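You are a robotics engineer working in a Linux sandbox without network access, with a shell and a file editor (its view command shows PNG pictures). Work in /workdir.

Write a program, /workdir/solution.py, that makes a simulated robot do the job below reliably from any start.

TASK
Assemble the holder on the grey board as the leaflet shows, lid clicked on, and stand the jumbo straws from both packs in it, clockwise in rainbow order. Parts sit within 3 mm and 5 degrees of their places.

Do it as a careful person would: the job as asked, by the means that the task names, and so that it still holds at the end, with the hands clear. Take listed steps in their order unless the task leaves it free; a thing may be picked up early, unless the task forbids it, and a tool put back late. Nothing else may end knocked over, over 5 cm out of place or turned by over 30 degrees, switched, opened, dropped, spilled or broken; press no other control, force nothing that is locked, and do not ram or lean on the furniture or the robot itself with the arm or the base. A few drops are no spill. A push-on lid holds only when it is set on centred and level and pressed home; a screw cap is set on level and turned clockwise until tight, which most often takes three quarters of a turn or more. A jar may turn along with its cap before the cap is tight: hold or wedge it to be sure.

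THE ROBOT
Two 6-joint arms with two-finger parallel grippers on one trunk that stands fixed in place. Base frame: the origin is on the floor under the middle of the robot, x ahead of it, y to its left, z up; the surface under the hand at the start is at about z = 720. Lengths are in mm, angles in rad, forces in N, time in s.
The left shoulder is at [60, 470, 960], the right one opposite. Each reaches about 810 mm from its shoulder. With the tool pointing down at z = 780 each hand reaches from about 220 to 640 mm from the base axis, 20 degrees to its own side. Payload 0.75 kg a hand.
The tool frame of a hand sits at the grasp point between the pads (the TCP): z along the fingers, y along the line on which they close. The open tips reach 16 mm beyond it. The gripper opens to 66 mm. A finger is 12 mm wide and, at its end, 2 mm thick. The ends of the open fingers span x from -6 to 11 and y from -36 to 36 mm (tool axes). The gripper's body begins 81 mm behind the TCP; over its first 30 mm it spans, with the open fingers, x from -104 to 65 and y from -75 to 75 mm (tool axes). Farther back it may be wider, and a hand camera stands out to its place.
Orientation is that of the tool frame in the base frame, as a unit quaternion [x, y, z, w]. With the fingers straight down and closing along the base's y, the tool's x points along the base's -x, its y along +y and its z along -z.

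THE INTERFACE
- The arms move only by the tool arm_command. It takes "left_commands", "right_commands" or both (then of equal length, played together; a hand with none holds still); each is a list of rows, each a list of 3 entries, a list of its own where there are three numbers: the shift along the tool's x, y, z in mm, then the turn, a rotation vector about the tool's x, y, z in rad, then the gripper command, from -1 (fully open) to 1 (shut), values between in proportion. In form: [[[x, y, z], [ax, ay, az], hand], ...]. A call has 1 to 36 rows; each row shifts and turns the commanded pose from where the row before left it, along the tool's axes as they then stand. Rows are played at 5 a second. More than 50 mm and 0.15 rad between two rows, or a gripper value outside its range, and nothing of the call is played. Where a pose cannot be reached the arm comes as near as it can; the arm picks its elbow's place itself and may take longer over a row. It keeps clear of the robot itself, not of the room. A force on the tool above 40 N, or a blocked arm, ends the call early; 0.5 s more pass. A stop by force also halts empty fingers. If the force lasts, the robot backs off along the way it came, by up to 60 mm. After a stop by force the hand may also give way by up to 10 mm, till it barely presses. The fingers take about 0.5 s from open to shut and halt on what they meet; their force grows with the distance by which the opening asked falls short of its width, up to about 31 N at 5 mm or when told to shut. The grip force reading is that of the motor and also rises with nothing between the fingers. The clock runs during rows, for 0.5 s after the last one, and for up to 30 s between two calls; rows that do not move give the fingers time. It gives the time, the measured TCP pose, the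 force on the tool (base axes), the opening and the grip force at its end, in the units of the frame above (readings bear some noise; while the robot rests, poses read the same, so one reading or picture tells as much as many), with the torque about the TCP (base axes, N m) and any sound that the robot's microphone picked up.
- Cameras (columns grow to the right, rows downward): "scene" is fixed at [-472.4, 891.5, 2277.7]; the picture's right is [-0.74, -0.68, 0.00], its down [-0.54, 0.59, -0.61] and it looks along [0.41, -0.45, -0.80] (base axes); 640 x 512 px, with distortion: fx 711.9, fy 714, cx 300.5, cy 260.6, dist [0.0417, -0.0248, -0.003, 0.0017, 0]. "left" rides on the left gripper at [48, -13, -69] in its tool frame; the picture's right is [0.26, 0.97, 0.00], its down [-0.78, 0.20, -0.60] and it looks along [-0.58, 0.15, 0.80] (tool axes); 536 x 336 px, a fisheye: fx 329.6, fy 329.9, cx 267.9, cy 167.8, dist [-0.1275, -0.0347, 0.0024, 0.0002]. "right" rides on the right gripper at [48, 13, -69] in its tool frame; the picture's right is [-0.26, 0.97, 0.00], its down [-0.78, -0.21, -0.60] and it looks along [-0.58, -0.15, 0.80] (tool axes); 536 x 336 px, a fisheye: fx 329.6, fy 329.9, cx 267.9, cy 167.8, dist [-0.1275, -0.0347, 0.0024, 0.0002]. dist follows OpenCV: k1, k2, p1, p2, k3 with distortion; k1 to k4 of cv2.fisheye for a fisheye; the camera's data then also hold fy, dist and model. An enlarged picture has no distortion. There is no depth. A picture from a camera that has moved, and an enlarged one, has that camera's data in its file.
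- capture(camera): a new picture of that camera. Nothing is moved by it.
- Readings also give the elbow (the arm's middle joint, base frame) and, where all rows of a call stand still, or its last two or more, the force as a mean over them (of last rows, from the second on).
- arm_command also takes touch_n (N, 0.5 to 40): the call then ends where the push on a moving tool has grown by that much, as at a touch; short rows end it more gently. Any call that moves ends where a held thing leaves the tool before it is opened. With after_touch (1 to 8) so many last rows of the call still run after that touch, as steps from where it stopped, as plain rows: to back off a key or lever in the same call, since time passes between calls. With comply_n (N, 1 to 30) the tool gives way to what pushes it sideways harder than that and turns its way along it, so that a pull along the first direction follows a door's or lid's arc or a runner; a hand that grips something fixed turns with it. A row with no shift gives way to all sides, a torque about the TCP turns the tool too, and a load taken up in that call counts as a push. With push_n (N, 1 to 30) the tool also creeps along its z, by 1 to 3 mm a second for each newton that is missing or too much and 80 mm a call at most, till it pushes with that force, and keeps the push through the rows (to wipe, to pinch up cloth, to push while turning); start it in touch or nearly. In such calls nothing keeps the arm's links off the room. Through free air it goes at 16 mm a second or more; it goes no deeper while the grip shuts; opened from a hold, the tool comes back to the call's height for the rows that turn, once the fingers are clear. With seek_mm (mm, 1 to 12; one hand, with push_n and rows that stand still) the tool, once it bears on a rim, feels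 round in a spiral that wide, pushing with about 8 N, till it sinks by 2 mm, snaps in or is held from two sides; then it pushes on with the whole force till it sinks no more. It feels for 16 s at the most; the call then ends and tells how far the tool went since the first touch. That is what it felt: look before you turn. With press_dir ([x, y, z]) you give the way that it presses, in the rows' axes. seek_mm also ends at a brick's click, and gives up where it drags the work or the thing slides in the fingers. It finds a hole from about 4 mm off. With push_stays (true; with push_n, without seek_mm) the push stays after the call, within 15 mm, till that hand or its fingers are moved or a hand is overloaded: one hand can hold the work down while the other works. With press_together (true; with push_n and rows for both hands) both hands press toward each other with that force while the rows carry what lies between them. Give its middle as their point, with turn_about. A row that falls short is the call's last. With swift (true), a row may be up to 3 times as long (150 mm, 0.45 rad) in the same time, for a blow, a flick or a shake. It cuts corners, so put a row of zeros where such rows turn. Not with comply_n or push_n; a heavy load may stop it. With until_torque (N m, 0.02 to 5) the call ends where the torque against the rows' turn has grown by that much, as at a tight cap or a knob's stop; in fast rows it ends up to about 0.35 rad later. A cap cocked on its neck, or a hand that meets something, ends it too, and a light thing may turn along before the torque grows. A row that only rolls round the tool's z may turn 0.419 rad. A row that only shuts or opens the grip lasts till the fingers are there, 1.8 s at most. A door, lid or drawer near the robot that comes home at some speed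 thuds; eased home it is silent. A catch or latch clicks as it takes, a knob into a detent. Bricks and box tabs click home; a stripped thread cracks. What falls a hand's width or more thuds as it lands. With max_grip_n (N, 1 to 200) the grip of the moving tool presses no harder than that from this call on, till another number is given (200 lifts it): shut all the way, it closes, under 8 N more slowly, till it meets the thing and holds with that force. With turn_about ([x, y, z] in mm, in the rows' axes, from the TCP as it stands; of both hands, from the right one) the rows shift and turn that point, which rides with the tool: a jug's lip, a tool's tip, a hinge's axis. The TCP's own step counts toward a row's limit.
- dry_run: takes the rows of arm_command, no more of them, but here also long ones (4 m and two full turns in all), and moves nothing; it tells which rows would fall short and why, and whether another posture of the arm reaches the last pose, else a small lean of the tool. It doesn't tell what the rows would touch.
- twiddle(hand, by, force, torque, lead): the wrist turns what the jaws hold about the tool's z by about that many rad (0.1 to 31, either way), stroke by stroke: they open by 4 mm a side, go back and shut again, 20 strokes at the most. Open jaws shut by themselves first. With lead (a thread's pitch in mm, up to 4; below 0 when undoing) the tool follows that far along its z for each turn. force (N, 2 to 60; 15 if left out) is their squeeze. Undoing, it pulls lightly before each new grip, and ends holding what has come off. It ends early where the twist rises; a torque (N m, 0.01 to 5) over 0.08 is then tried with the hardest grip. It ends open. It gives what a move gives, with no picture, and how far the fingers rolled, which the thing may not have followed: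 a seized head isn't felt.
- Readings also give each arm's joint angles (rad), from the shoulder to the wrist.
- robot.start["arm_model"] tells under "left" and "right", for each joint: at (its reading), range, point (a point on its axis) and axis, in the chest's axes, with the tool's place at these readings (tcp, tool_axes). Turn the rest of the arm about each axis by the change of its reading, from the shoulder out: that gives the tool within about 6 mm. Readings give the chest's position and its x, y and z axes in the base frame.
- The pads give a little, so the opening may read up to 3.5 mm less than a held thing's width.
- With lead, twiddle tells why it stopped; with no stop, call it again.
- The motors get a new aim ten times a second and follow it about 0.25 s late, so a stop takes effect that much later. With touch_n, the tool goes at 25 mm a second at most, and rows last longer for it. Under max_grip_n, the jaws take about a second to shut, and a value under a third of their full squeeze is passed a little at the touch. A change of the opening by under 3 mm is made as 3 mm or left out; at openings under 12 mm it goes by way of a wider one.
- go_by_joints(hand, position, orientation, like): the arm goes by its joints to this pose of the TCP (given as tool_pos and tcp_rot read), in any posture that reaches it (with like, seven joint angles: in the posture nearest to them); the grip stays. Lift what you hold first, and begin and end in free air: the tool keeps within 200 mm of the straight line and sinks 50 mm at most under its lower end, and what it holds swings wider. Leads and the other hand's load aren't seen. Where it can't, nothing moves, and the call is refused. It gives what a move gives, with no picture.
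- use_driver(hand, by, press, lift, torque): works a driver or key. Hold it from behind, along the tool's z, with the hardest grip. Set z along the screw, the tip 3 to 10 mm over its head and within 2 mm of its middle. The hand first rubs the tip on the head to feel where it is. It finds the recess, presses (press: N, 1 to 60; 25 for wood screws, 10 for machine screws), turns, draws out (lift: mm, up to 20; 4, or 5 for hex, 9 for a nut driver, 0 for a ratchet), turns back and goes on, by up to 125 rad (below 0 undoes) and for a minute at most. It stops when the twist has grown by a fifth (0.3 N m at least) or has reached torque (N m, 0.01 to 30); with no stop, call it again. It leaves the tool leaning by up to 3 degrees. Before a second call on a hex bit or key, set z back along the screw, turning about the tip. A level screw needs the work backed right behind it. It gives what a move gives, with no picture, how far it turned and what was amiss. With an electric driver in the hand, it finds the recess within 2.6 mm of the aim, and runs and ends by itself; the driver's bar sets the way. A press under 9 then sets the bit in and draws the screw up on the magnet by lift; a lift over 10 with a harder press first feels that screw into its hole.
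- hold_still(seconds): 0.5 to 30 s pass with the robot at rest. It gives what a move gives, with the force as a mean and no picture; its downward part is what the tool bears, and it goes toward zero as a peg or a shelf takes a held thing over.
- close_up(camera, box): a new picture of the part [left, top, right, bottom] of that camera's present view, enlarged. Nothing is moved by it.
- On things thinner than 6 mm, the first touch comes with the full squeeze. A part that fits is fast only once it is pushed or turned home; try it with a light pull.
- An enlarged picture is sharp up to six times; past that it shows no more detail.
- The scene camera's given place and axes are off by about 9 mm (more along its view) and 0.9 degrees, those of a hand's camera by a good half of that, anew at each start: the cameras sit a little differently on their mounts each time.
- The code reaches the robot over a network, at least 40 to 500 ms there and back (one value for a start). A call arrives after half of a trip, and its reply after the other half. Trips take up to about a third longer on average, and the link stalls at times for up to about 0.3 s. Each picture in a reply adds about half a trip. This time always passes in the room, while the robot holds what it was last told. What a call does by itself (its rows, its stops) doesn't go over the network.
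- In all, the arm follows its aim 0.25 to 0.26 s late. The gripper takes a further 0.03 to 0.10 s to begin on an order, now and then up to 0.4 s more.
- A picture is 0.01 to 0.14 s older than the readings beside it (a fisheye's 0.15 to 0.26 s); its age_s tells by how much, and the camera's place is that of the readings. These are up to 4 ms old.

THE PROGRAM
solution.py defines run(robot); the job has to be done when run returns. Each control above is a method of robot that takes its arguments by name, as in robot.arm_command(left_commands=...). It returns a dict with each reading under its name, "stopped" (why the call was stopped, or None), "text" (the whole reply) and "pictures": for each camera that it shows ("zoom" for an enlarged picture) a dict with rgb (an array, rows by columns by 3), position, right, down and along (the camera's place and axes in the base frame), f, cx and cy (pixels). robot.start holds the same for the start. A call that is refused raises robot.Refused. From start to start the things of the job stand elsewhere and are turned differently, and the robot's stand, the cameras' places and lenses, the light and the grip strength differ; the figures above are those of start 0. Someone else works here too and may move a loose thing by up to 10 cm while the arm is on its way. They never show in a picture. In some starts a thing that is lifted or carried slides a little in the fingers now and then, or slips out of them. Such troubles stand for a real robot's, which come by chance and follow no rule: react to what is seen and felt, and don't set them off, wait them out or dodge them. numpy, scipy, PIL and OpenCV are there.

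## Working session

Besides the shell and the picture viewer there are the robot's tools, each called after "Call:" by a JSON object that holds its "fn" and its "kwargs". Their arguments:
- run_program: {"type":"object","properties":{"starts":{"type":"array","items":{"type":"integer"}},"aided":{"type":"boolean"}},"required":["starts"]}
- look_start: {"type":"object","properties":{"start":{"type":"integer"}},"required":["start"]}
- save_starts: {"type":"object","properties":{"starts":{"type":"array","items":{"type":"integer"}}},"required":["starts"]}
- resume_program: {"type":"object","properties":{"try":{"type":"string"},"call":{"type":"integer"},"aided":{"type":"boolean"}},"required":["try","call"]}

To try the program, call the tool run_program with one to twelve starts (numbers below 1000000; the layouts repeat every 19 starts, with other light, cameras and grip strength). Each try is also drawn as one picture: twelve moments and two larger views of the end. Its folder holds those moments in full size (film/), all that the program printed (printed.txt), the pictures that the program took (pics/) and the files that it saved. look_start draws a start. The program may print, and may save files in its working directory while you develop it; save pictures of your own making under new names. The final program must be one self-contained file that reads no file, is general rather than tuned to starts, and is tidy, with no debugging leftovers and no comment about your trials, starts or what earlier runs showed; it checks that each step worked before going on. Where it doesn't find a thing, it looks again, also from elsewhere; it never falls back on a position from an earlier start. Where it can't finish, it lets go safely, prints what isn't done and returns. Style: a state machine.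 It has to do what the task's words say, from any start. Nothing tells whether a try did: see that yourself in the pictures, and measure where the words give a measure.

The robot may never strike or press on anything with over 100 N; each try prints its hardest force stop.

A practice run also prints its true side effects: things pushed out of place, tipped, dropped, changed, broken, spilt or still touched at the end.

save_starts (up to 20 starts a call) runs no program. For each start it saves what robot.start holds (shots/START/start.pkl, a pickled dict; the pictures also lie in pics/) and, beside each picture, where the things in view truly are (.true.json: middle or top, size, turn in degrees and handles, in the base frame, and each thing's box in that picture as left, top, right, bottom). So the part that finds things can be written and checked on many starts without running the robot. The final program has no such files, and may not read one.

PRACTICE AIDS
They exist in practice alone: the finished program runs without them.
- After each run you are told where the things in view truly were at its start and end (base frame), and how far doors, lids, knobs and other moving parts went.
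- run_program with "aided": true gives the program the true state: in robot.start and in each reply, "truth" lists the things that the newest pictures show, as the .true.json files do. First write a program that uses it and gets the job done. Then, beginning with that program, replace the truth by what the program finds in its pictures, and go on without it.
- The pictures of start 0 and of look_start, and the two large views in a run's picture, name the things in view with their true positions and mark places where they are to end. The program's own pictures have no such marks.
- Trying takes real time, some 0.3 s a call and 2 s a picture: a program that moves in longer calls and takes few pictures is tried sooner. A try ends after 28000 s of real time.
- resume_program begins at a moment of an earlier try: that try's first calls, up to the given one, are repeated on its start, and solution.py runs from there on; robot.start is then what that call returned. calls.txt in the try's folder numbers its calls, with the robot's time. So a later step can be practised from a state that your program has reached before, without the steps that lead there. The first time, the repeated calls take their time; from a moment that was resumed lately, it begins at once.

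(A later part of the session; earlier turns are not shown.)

View /workdir/v/sc6.png

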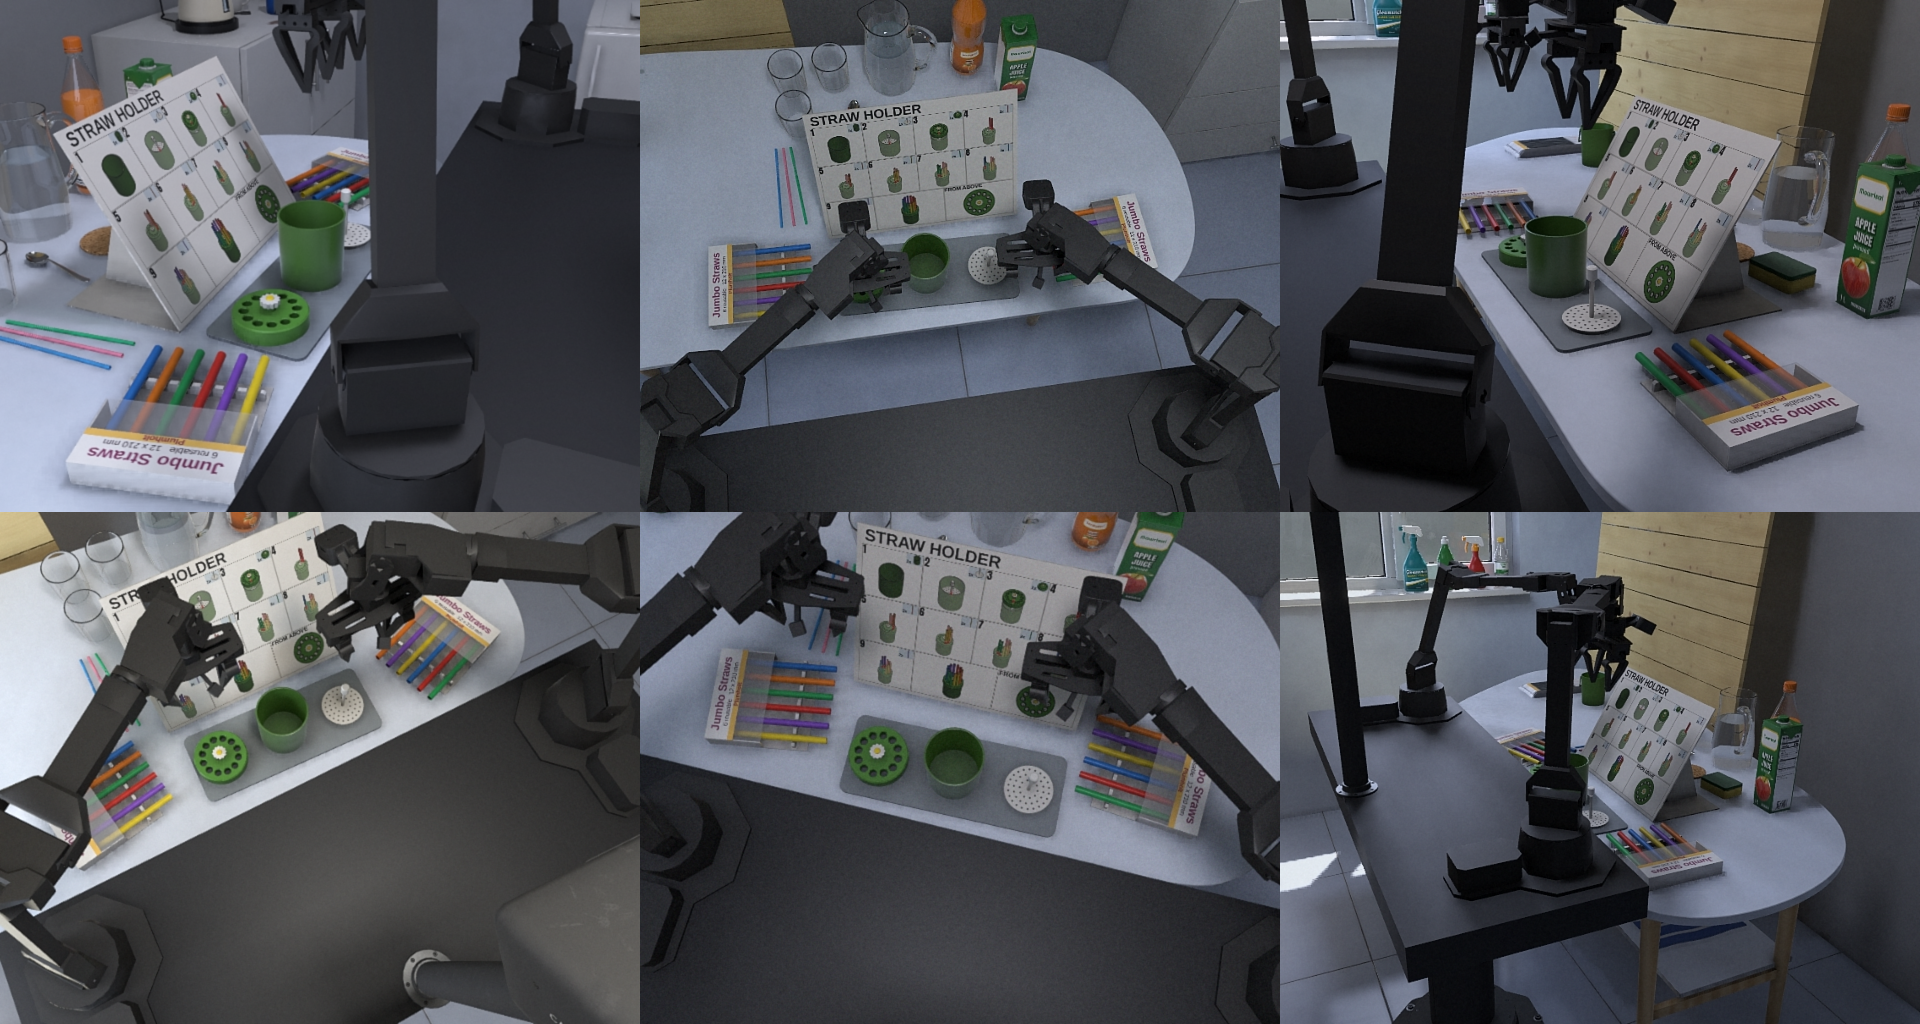

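View /workdir/v/sc12.png

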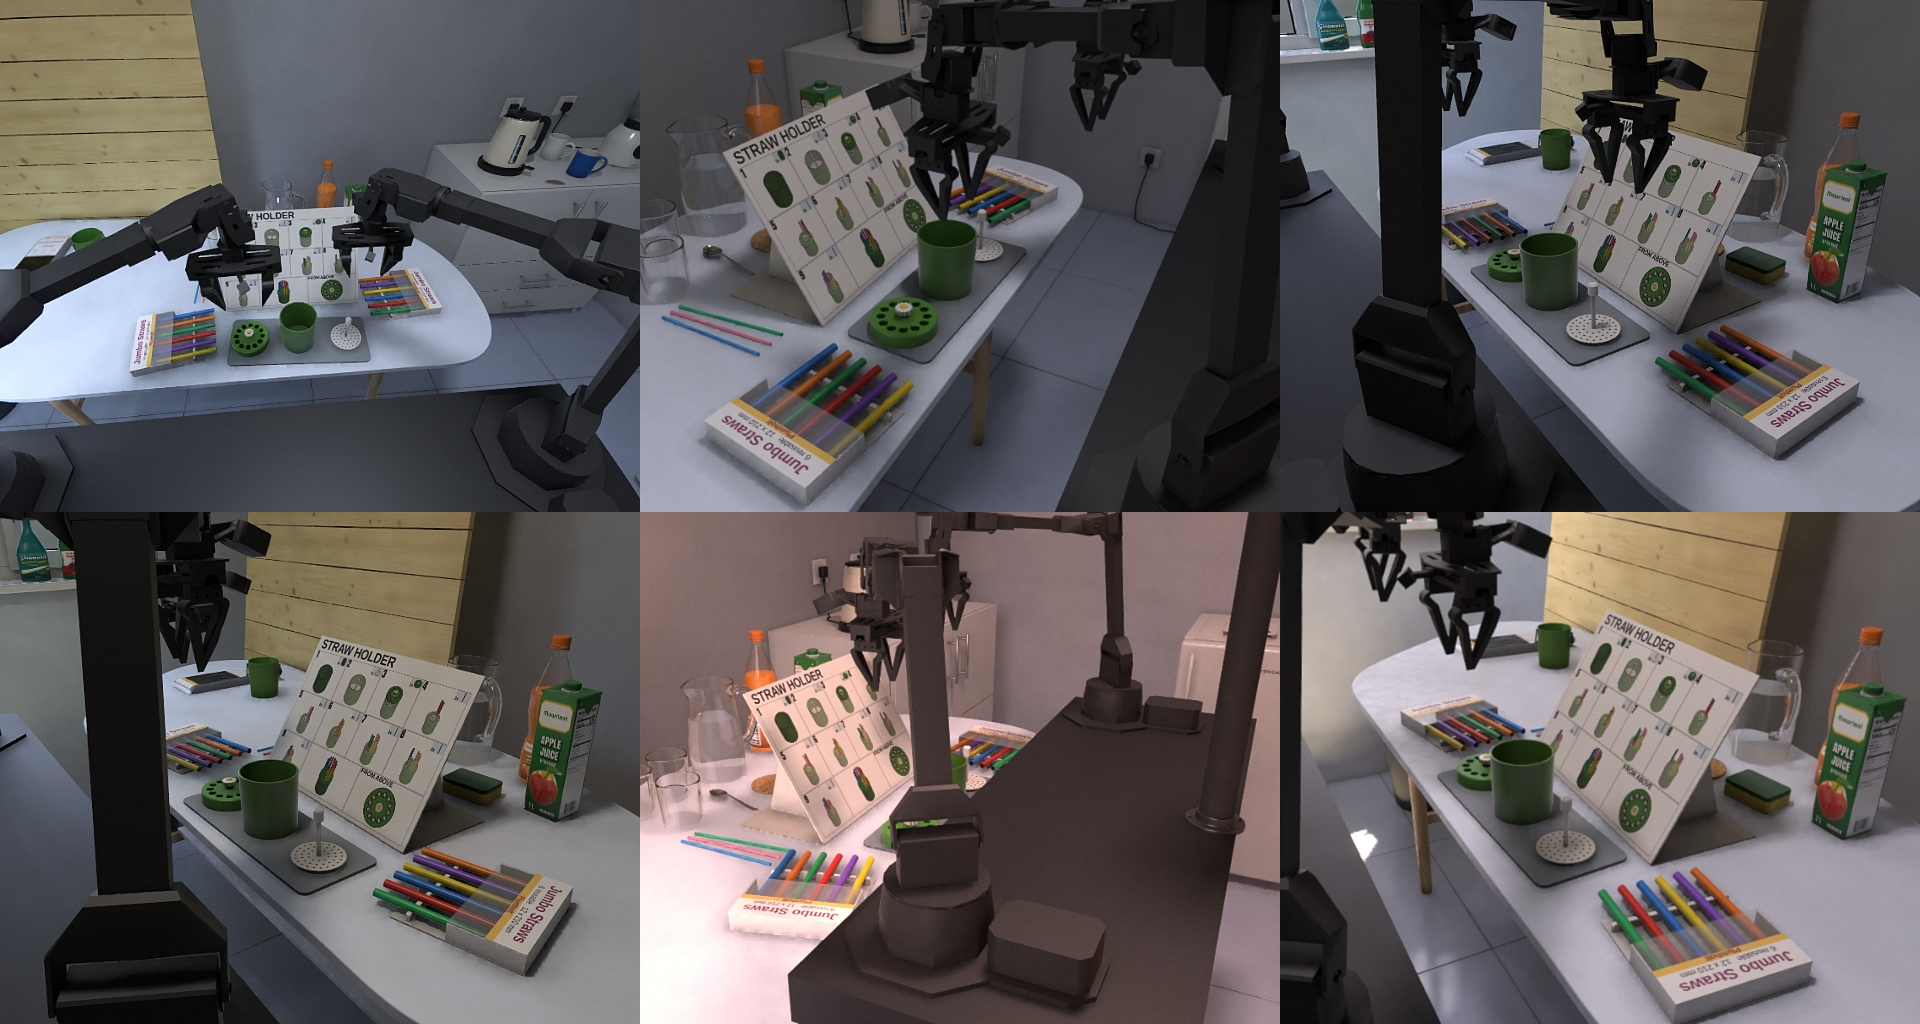

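```bash
cd /workdir; cat > solution.py <<'EOF'
import numpy as np
def run(robot):
    print([k for k in dir(robot) if not k.startswith('_')])
    print(robot.start.get('truth'))
    for box in ([215,10,355,122],[340,40,490,160],[210,100,360,220],[330,130,470,242],[195,190,300,285],[270,200,360,295],[345,235,430,320],[55,130,205,250],[425,200,585,328]):
        r=robot.close_up(camera='scene',box=box)
        print(r['text'])
        z=r['pictures']['zoom']
        print({k:(v if k!='rgb' else v.shape) for k,v in z.items()})
    r=robot.capture(camera='left')
    print(r.keys(), r['text'])
    r=robot.close_up(camera='left',box=[200,100,300,200])
    z=r['pictures']['zoom']
    print({k:(v if k!='rgb' else v.shape) for k,v in z.items()})
    r=robot.close_up(camera='left',box=[0,0,536,336])
    z=r['pictures']['zoom']
    print({k:(v if k!='rgb' else v.shape) for k,v in z.items()})
EOF
```

```text
(no output)
```

Call:
{"fn": "run_program", "kwargs": {"starts": [10], "aided": true}}

```text
start 10: the program ran to its end; ended at 4 s after 12 calls; force stops 0; side effects: none; picture: runs/002_start10/film.png
truly, at the start (base frame, mm): straw holder middle [297.0, 86.0, 778.0], turned -89.0 degrees; drain insert middle [300.0, -49.0, 770.0], turned -89.0 degrees; jumbo straw middle [284.0, 426.0, 737.0], turned 99.0 degrees; jumbo straw middle [312.0, 430.0, 737.0], turned 99.0 degrees; jumbo straw middle [339.0, 435.0, 737.0], turned 99.0 degrees; jumbo straw middle [367.0, 439.0, 737.0], turned 99.0 degrees; jumbo straw middle [395.0, 444.0, 737.0], turned 99.0 degrees; jumbo straw middle [422.0, 448.0, 737.0], turned 99.0 degrees; jumbo straw middle [310.0, -232.0, 737.0], turned -95.0 degrees; jumbo straw middle [338.0, -235.0, 737.0], turned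 -95.0 degrees; jumbo straw middle [366.0, -238.0, 737.0], turned -95.0 degrees; jumbo straw middle [394.0, -240.0, 737.0], turned -95.0 degrees; jumbo straw middle [422.0, -243.0, 737.0], turned -95.0 degrees; jumbo straw middle [449.0, -246.0, 737.0], turned -95.0 degrees; holder lid middle [295.0, 223.0, 746.0], turned -89.0 degrees; straw holder leaflet middle [525.0, 100.0, 853.0], turned -90.0 degrees
truly, at the end (base frame, mm): straw holder middle [297.0, 86.0, 778.0], turned -89.0 degrees; drain insert middle [300.0, -49.0, 770.0], turned -89.0 degrees; jumbo straw middle [284.0, 426.0, 737.0], turned 99.0 degrees; jumbo straw middle [312.0, 430.0, 737.0], turned 99.0 degrees; jumbo straw middle [339.0, 435.0, 737.0], turned 99.0 degrees; jumbo straw middle [367.0, 439.0, 737.0], turned 99.0 degrees; jumbo straw middle [395.0, 444.0, 737.0], turned 99.0 degrees; jumbo straw middle [422.0, 448.0, 737.0], turned 99.0 degrees; jumbo straw middle [310.0, -232.0, 737.0], turned -95.0 degrees; jumbo straw middle [338.0, -235.0, 737.0], turned -95.0 degrees; jumbo straw middle [366.0, -238.0, 737.0], turned -95.0 degrees; jumbo straw middle [394.0, -240.0, 737.0], turned -95.0 degrees; jumbo straw middle [422.0, -243.0, 737.0], turned -95.0 degrees; jumbo straw middle [449.0, -246.0, 737.0], turned -95.0 degrees; holder lid middle [295.0, 223.0, 746.0], turned -89.0 degrees; straw holder leaflet middle [525.0, 100.0, 853.0], turned -90.0 degrees
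.2748,  0.0668, -0.9592]), 'f': 2819.0, 'cx': 386.1, 'cy': 682.5, 'age_s': 0.055, 'rgb': (512, 640, 3)}
4.59 times; it has an f, cx and cy of its own
{'position': array([ -27.2,   26.4, 1847.6]), 'right': array([ 0.2364, -0.9717,  0.    ]), 'down': array([-0.932 , -0.2267, -0.2828]), 'along': array([ 0.2748,  0.0668, -0.9592]), 'f': 3030.1, 'cx': -135.0, 'cy': 595.8, 'age_s': 0.048, 'rgb': (512, 640, 3)}
5.41 times; it has an f, cx and cy of its own
{'position': array([ -27.2,   26.4, 1847.6]), 'right': array([ 0.2364, -0.9717,  0.    ]), 'down': array([-0.932 , -0.2267, -0.2828]), 'along': array([ 0.2748,  0.0668, -0.9592]), 'f': 3571.4, 'cx': 606.6, 'cy': 380.2, 'age_s': 0.054, 'rgb': (512, 640, 3)}
5.41 times; it has an f, cx and cy of its own
{'position': array([ -27.2,   26.4, 1847.6]), 'right': array([ 0.2364, -0.9717,  0.    ]), 'down': array([-0.932 , -0.2267, -0.2828]), 'along': array([ 0.2748,  0.0668, -0.9592]), 'f': 3571.4, 'cx': 241.6, 'cy': 326.5, 'age_s': 0.036, 'rgb': (512, 640, 3)}
6.04 times; it has an f, cx and cy of its own
{'position': array([ -27.2,   26.4, 1847.6]), 'right': array([ 0.2364, -0.9717,  0.    ]), 'down': array([-0.932 , -0.2267, -0.2828]), 'along': array([ 0.2748,  0.0668, -0.9592]), 'f': 3990.3, 'cx': -204.8, 'cy': 154.1, 'age_s': 0.029, 'rgb': (512, 640, 3)}
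4.28 times; it has an f, cx and cy of its own
{'position': array([ -27.2,   26.4, 1847.6]), 'right': array([ 0.2364, -0.9717,  0.    ]), 'down': array([-0.932 , -0.2267, -0.2828]), 'along': array([ 0.2748,  0.0668, -0.9592]), 'f': 2828.6, 'cx': 1047.9, 'cy': 555.7, 'age_s': 0.045, 'rgb': (512, 640, 3)}
4.02 times; it has an f, cx and cy of its own
{'position': array([ -27.2,   26.4, 1847.6]), 'right': array([ 0.2364, -0.9717,  0.    ]), 'down': array([-0.932 , -0.2267, -0.2828]), 'along': array([ 0.2748,  0.0668, -0.9592]), 'f': 2655.0, 'cx': -496.7, 'cy': 241.7, 'age_s': 0.027, 'rgb': (512, 640, 3)}
dict_keys(['stopped', 'text', 'taken', 'truth', 'pictures']) taken
{'position': array([ 297.5,  280.6, 1164.2]), 'right': array([-0.254 ,  0.9671,  0.0122]), 'down': array([0.783 , 0.1983, 0.5896]), 'along': array([ 0.5678,  0.1594, -0.8076]), 'f': 1705.1, 'cx': 365.5, 'cy': 365.1, 'age_s': 0.179, 'rgb': (536, 536, 3)}
{'position': array([ 297.5,  280.6, 1164.2]), 'right': array([-0.254 ,  0.9671,  0.0123]), 'down': array([0.783 , 0.1983, 0.5896]), 'along': array([ 0.5678,  0.1595, -0.8076]), 'f': 125.0, 'cx': 267.8, 'cy': 267.8, 'age_s': 0.162, 'rgb': (536, 536, 3)}
```

Call:
{"fn": "look_start", "kwargs": {"start": 10}}

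```text
time: 0.0
left_tool_pos: [344.9, 293.9, 1095.1]
left_tcp_rot: [0.001, 1.0, 0.004, -0.006]
left_contact_force: [0.3, 0.2, 0.1]
left_torque: [0.01, 0.06, 0.03]
left_opening: 66.1
left_finger_force: 0.0
left_joint angles: [0.553, -0.068, 0.0, 1.532, 0.0, 1.691, 0.552]
left_elbow: [92.9, 449.1, 1263.1]
right_tool_pos: [346.4, -66.0, 1032.4]
right_tcp_rot: [-0.002, 1.0, -0.008, -0.005]
right_contact_force: [0.5, -0.5, -0.3]
right_torque: [0.03, 0.0, 0.0]
right_opening: 66.1
right_finger_force: 0.1
right_joint angles: [0.955, 0.525, 0.0, 0.902, 0.0, 1.733, 0.949]
right_elbow: [176.9, -305.0, 1189.9]
chest position: [0.0, -0.0, 960.0]
chest axes: [[1.0, -0.0002, 0.0], [0.0002, 1.0, 0.0], [0.0, 0.0, 1.0]]
pictures: runs/003_start10/pics/000_scene.png, runs/003_start10/pics/000_right.png, runs/003_start10/pics/000_left.png
```

```bash
cd /workdir; ls runs/002_start10 runs/002_start10/pics; head -c 1500 runs/002_start10/printed.txt; cat runs/002_start10/calls.txt; python3 -c "
import cv2,numpy as np,glob
fs=sorted(glob.glob('runs/002_start10/pics/*zoom.png'))
ims=[cv2.resize(cv2.imread(f),(640,512)) for f in fs]
cv2.imwrite('v/a.png',np.vstack([np.hstack(ims[:2]),np.hstack(ims[2:4])]))
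cv2.imwrite('v/b.png',np.vstack([np.hstack(ims[4:7]),np.hstack(ims[7:10])]))
"
```

```text
runs/002_start10:
calls.txt
film
film.png
pics
printed.txt
solution.py

runs/002_start10/pics:
000_left.json
000_left.png
000_right.json
000_right.png
000_scene.json
000_scene.png
001_zoom.json
001_zoom.png
002_zoom.json
002_zoom.png
003_zoom.json
003_zoom.png
004_zoom.json
004_zoom.png
005_zoom.json
005_zoom.png
006_zoom.json
006_zoom.png
007_zoom.json
007_zoom.png
008_zoom.json
008_zoom.png
009_zoom.json
009_zoom.png
010_left.json
010_left.png
011_zoom.json
011_zoom.png
012_zoom.json
012_zoom.png
['Refused', 'start']
[{'name': 'straw holder', 'centre': [297.0, 86.0, 778.0], 'size': [100.0, 100.0, 105.0], 'yaw': -89.0, 'tilt': 0, 'foot_top_z': [726.0, 831.0]}, {'name': 'drain insert', 'centre': [300.0, -49.0, 770.0], 'size': [85.0, 85.0, 88.0], 'yaw': -89.0, 'tilt': 0, 'foot_top_z': [726.0, 814.0]}, {'name': 'jumbo straw', 'centre': [284.0, 426.0, 737.0], 'size': [12.0, 12.0, 210.0], 'yaw': 99.0, 'tilt': 90, 'foot_top_z': [731.0, 743.0]}, {'name': 'jumbo straw', 'centre': [312.0, 430.0, 737.0], 'size': [12.0, 12.0, 210.0], 'yaw': 99.0, 'tilt': 90, 'foot_top_z': [731.0, 743.0]}, {'name': 'jumbo straw', 'centre': [339.0, 435.0, 737.0], 'size': [12.0, 12.0, 210.0], 'yaw': 99.0, 'tilt': 90, 'foot_top_z': [731.0, 743.0]}, {'name': 'jumbo straw', 'centre': [367.0, 439.0, 737.0], 'size': [12.0, 12.0, 210.0], 'yaw': 99.0, 'tilt': 90, 'foot_top_z': [731.0, 743.0]}, {'name': 'jumbo straw', 'centre': [395.0, 444.0, 737.0], 'size': [12.0, 12.0, 210.0], 'yaw': 99.0, 'tilt': 90, 'foot_top_z': [731.0, 743.0]}, {'name': 'jumbo straw', 'centre': [422.0, 448.0, 737.0], 'size': [12.0, 12.0, 210.0], 'yaw': 99.0, 'tilt': 90, 'foot_top_z': [731.0, 743.0]}, {'name': 'jumbo straw', 'centre': [310.0, -232.0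, 737.0], 'size': [12.0, 12.0, 210.0], 'yaw': -95.0, 'tilt': 90, 'foot_top_z': [731.0, 743.0]}, {'name': 'jumbo straw', 'centre': [338.0, -235.0, 737.0], 'size': [12.0, 12.0, 210.0], 'yaw': -95.0, 'tilt': 90, 'foot_top_z': [731.0, 743.0]}, {'name': 'jumbo straw', 'centre': [366.0, -238.0, 731 0.1 s close_up
2 0.5 s close_up
3 0.8 s close_up
4 1.2 s close_up
5 1.5 s close_up
6 1.9 s close_up
7 2.2 s close_up
8 2.6 s close_up
9 2.9 s close_up
10 3.3 s capture
11 3.6 s close_up
12 4.0 s close_up
```

View /workdir/v/a.png

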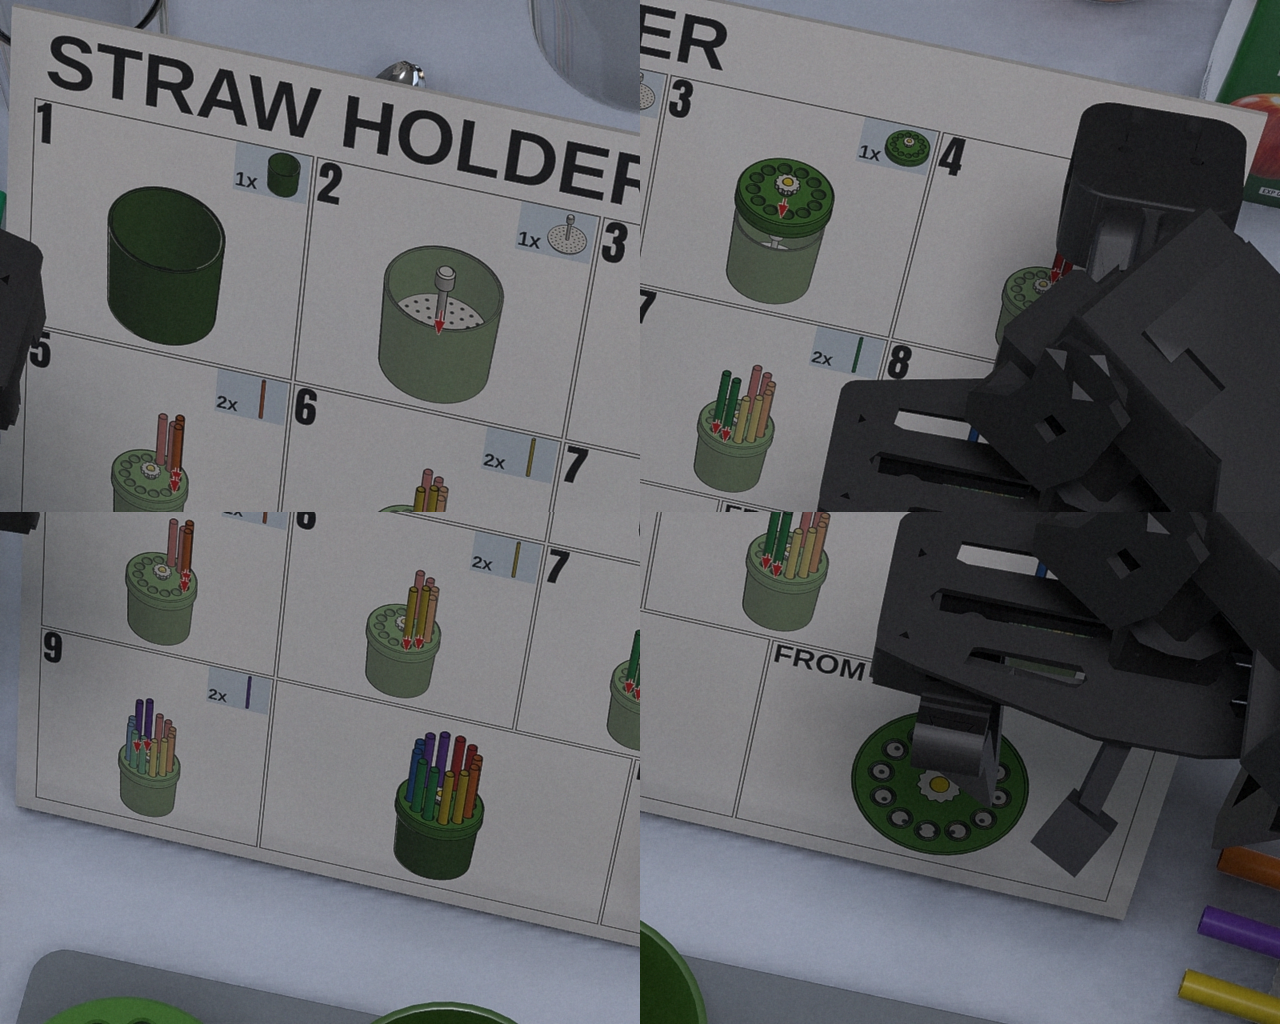

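View /workdir/v/b.png

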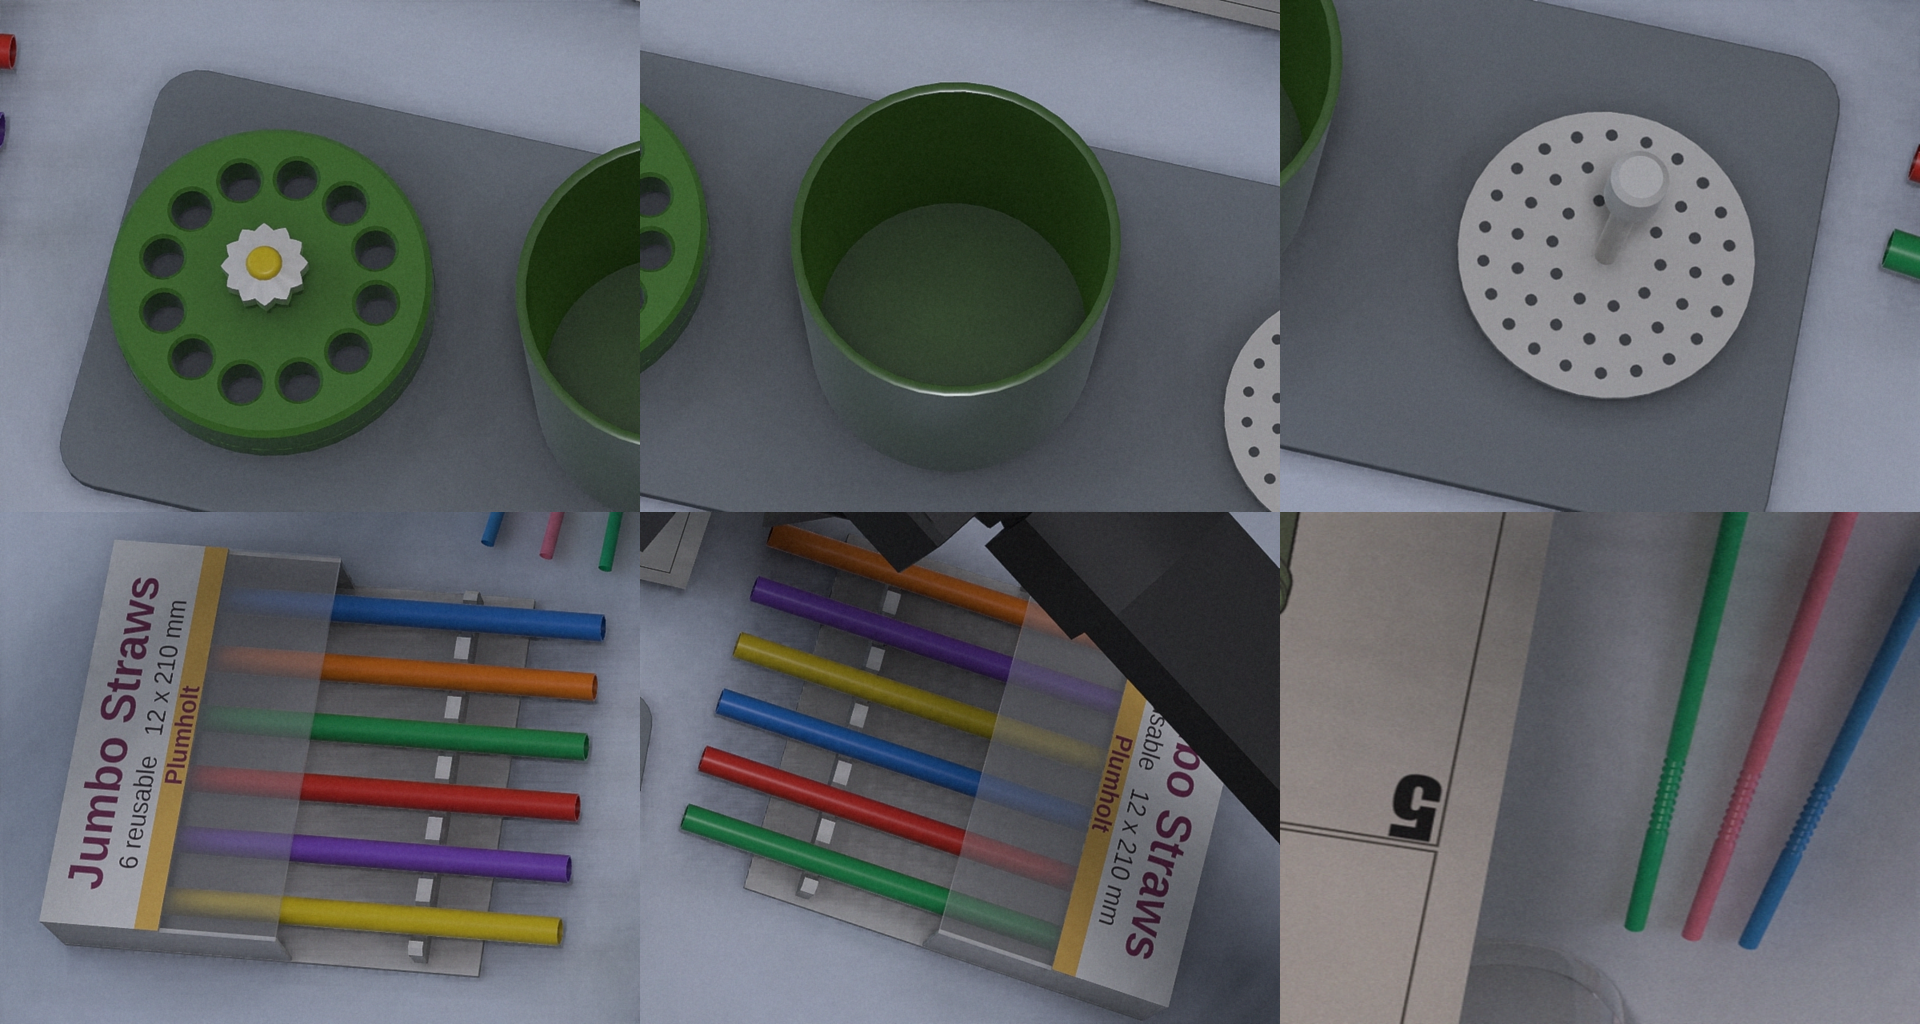

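View /workdir/runs/002_start10/film.png

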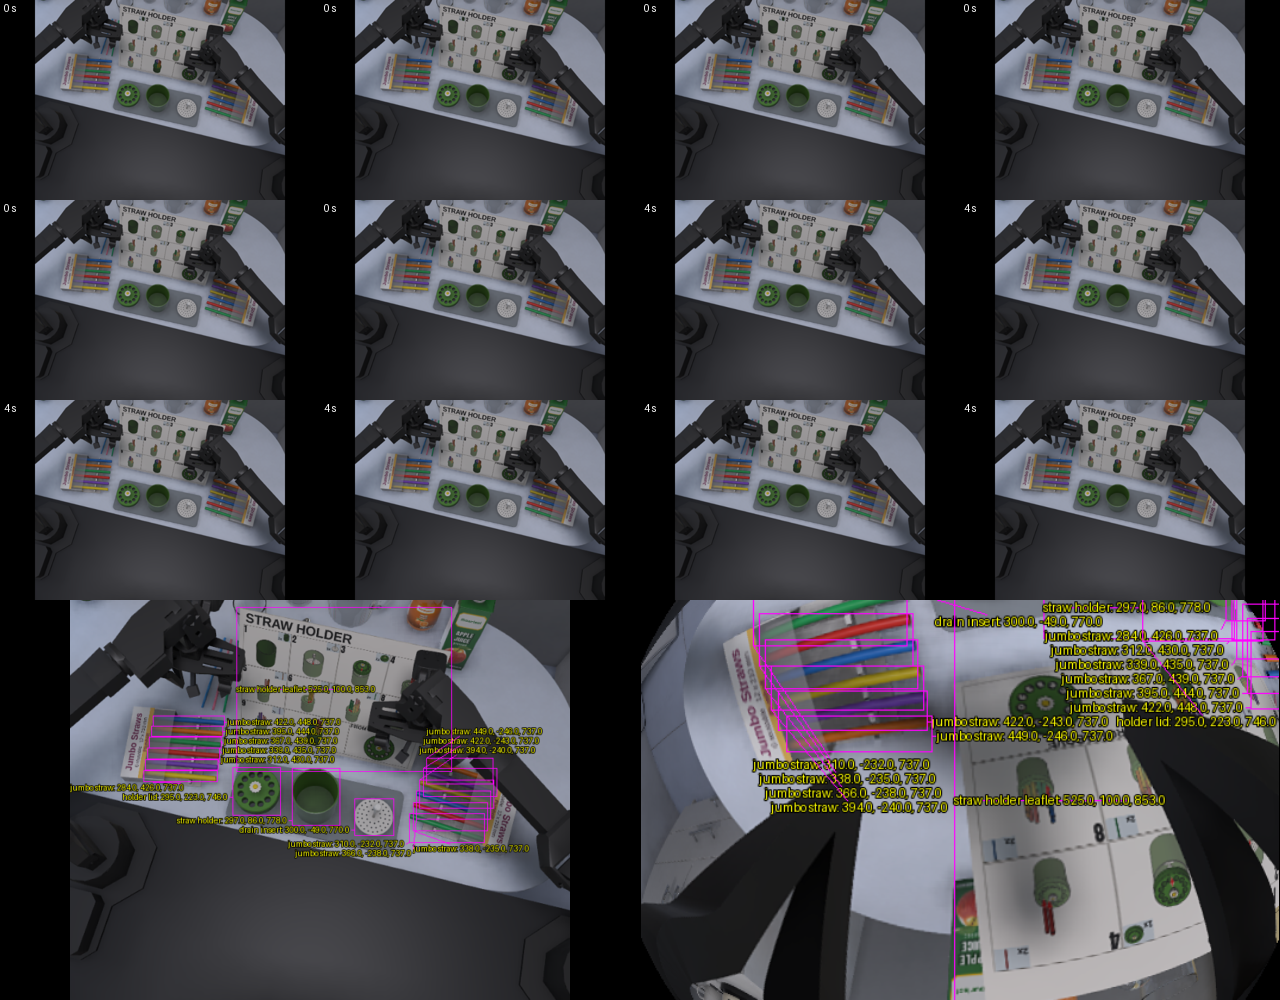

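View /workdir/runs/003_start10/pics/000_scene.png

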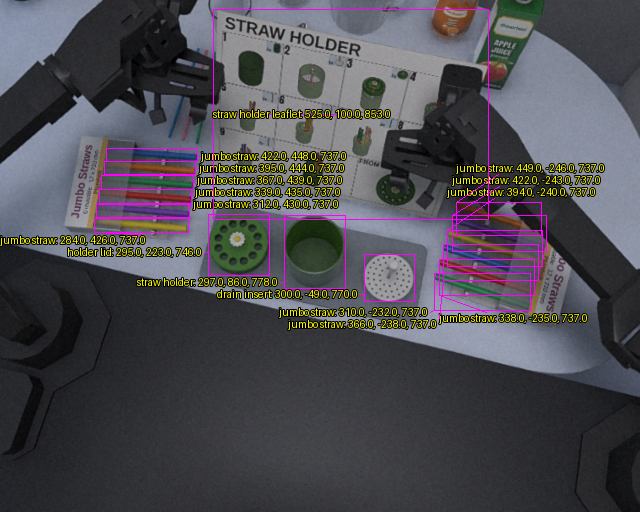

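```bash
cd /workdir; cat > solution.py <<'EOF'
import numpy as np
def run(robot):
    p=robot.start['pictures']['scene']['position']
    if p[2]>2000:
        boxes=([295,170,375,234],[235,175,315,239],[315,95,395,159],[310,135,390,199],[240,100,320,164],[165,130,245,194])
    else:
        boxes=([190,225,320,329],[285,265,385,345],[175,215,275,295],[340,320,490,440],[430,345,600,490],[370,240,460,312],[310,225,390,289],[130,185,270,290])
    for box in boxes:
        r=robot.close_up(camera='scene',box=box)
EOF
```

```text
(no output)
```

Call:
{"fn": "run_program", "kwargs": {"starts": [7,4]}}

```text
start 7: the program ran to its end; ended at 2 s after 6 calls; force stops 0; side effects: none; picture: runs/004_start7/film.png
truly, at the start (base frame, mm): straw holder middle [470.0, -40.0, 778.0], turned -92.0 degrees; drain insert middle [465.0, -175.0, 770.0], turned -92.0 degrees; jumbo straw middle [425.0, 308.0, 737.0], turned 88.0 degrees; jumbo straw middle [453.0, 308.0, 737.0], turned 88.0 degrees; jumbo straw middle [481.0, 307.0, 737.0], turned 88.0 degrees; jumbo straw middle [509.0, 306.0, 737.0], turned 88.0 degrees; jumbo straw middle [537.0, 305.0, 737.0], turned 88.0 degrees; jumbo straw middle [565.0, 305.0, 737.0], turned 88.0 degrees; jumbo straw middle [417.0, -418.0, 737.0], turned -87.0 degrees; jumbo straw middle [445.0, -417.0, 737.0], turned -87.0 degrees; jumbo straw middle [473.0, -416.0, 737.0], turned -87.0 degrees; jumbo straw middle [501.0, -415.0, 737.0], turned -87.0 degrees; jumbo straw middle [529.0, -413.0, 737.0], turned -87.0 degrees; jumbo straw middle [557.0, -412.0, 737.0], turned -87.0 degrees; holder lid middle [474.0, 97.0, 746.0], turned -92.0 degrees; parts board middle [470.0, -40.0, 723.0], turned -92.0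 degrees
truly, at the end (base frame, mm): straw holder middle [470.0, -40.0, 778.0], turned -92.0 degrees; drain insert middle [465.0, -175.0, 770.0], turned -92.0 degrees; jumbo straw middle [425.0, 308.0, 737.0], turned 88.0 degrees; jumbo straw middle [453.0, 308.0, 737.0], turned 88.0 degrees; jumbo straw middle [481.0, 307.0, 737.0], turned 88.0 degrees; jumbo straw middle [509.0, 306.0, 737.0], turned 88.0 degrees; jumbo straw middle [537.0, 305.0, 737.0], turned 88.0 degrees; jumbo straw middle [565.0, 305.0, 737.0], turned 88.0 degrees; jumbo straw middle [417.0, -418.0, 737.0], turned -87.0 degrees; jumbo straw middle [445.0, -417.0, 737.0], turned -87.0 degrees; jumbo straw middle [473.0, -416.0, 737.0], turned -87.0 degrees; jumbo straw middle [501.0, -415.0, 737.0], turned -87.0 degrees; jumbo straw middle [529.0, -413.0, 737.0], turned -87.0 degrees; jumbo straw middle [557.0, -412.0, 737.0], turned -87.0 degrees; holder lid middle [474.0, 97.0, 746.0], turned -92.0 degrees; parts board middle [470.0, -40.0, 723.0], turned -92.0 degrees

start 4: the program ran to its end; ended at 1 s after 8 calls; force stops 0; side effects: none; picture: runs/004_start4/film.png
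truly, at the start (base frame, mm): straw holder middle [500.0, -51.0, 778.0], turned -89.0 degrees; drain insert middle [503.0, -186.0, 770.0], turned -89.0 degrees; jumbo straw middle [478.0, 287.0, 737.0], turned 89.0 degrees; jumbo straw middle [506.0, 287.0, 737.0], turned 89.0 degrees; jumbo straw middle [534.0, 286.0, 737.0], turned 89.0 degrees; jumbo straw middle [562.0, 286.0, 737.0], turned 89.0 degrees; jumbo straw middle [590.0, 285.0, 737.0], turned 89.0 degrees; jumbo straw middle [618.0, 285.0, 737.0], turned 89.0 degrees; jumbo straw middle [480.0, -411.0, 737.0], turned -88.0 degrees; jumbo straw middle [508.0, -410.0, 737.0], turned -88.0 degrees; jumbo straw middle [536.0, -409.0, 737.0], turned -88.0 degrees; jumbo straw middle [564.0, -408.0, 737.0], turned -88.0 degrees; jumbo straw middle [592.0, -407.0, 737.0], turned -88.0 degrees; jumbo straw middle [620.0, -406.0, 737.0], turned -88.0 degrees; holder lid middle [497.0, 86.0, 746.0], turned -89.0 degrees; parts board middle [500.0, -51.0, 723.0], turned -89.0 degrees
truly, at the end (base frame, mm): straw holder middle [500.0, -51.0, 778.0], turned -89.0 degrees; drain insert middle [503.0, -186.0, 770.0], turned -89.0 degrees; jumbo straw middle [478.0, 287.0, 737.0], turned 89.0 degrees; jumbo straw middle [506.0, 287.0, 737.0], turned 89.0 degrees; jumbo straw middle [534.0, 286.0, 737.0], turned 89.0 degrees; jumbo straw middle [562.0, 286.0, 737.0], turned 89.0 degrees; jumbo straw middle [590.0, 285.0, 737.0], turned 89.0 degrees; jumbo straw middle [618.0, 285.0, 737.0], turned 89.0 degrees; jumbo straw middle [480.0, -411.0, 737.0], turned -88.0 degrees; jumbo straw middle [508.0, -410.0, 737.0], turned -88.0 degrees; jumbo straw middle [536.0, -409.0, 737.0], turned -88.0 degrees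; jumbo straw middle [564.0, -408.0, 737.0], turned -88.0 degrees; jumbo straw middle [592.0, -407.0, 737.0], turned -88.0 degrees; jumbo straw middle [620.0, -406.0, 737.0], turned -88.0 degrees; holder lid middle [497.0, 86.0, 746.0], turned -89.0 degrees; parts board middle [500.0, -51.0, 723.0], turned -89.0 degrees
```

```bash
cd /workdir; cat > mont.py <<'EOF'
import cv2,numpy as np,glob,sys
def mont(fs,out,cols=3,size=None,label=True):
    ims=[cv2.imread(f) if isinstance(f,str) else f for f in fs]
    if size is None: size=(max(i.shape[1] for i in ims),max(i.shape[0] for i in ims))
    o=[]
    for f,i in zip(fs,ims):
        s=min(size[0]/i.shape[1],size[1]/i.shape[0])
        if abs(s-1)>1e-3: i=cv2.resize(i,(int(i.shape[1]*s),int(i.shape[0]*s)),interpolation=cv2.INTER_AREA if s<1 else cv2.INTER_CUBIC)
        c=np.zeros((size[1],size[0],3),np.uint8); c[:i.shape[0],:i.shape[1]]=i
        if label and isinstance(f,str): cv2.putText(c,f.split('/')[-1][:-4],(4,14),0,0.5,(0,255,255),1)
        o.append(c)
    while len(o)%cols: o.append(np.zeros_like(o[0]))
    cv2.imwrite(out,np.vstack([np.hstack(o[k:k+cols]) for k in range(0,len(o),cols)]))
if __name__=='__main__':
    out=sys.argv[1]; cols=int(sys.argv[2]); sz=sys.argv[3]
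    size=None if sz=='-' else tuple(map(int,sz.split('x')))
    mont(sys.argv[4:],out,cols,size)
EOF
python3 mont.py v/a.png 3 - runs/004_start7/pics/*zoom.png;python3 mont.py v/b.png 3 - runs/004_start4/pics/*zoom.png
```

```text
(no output)
```

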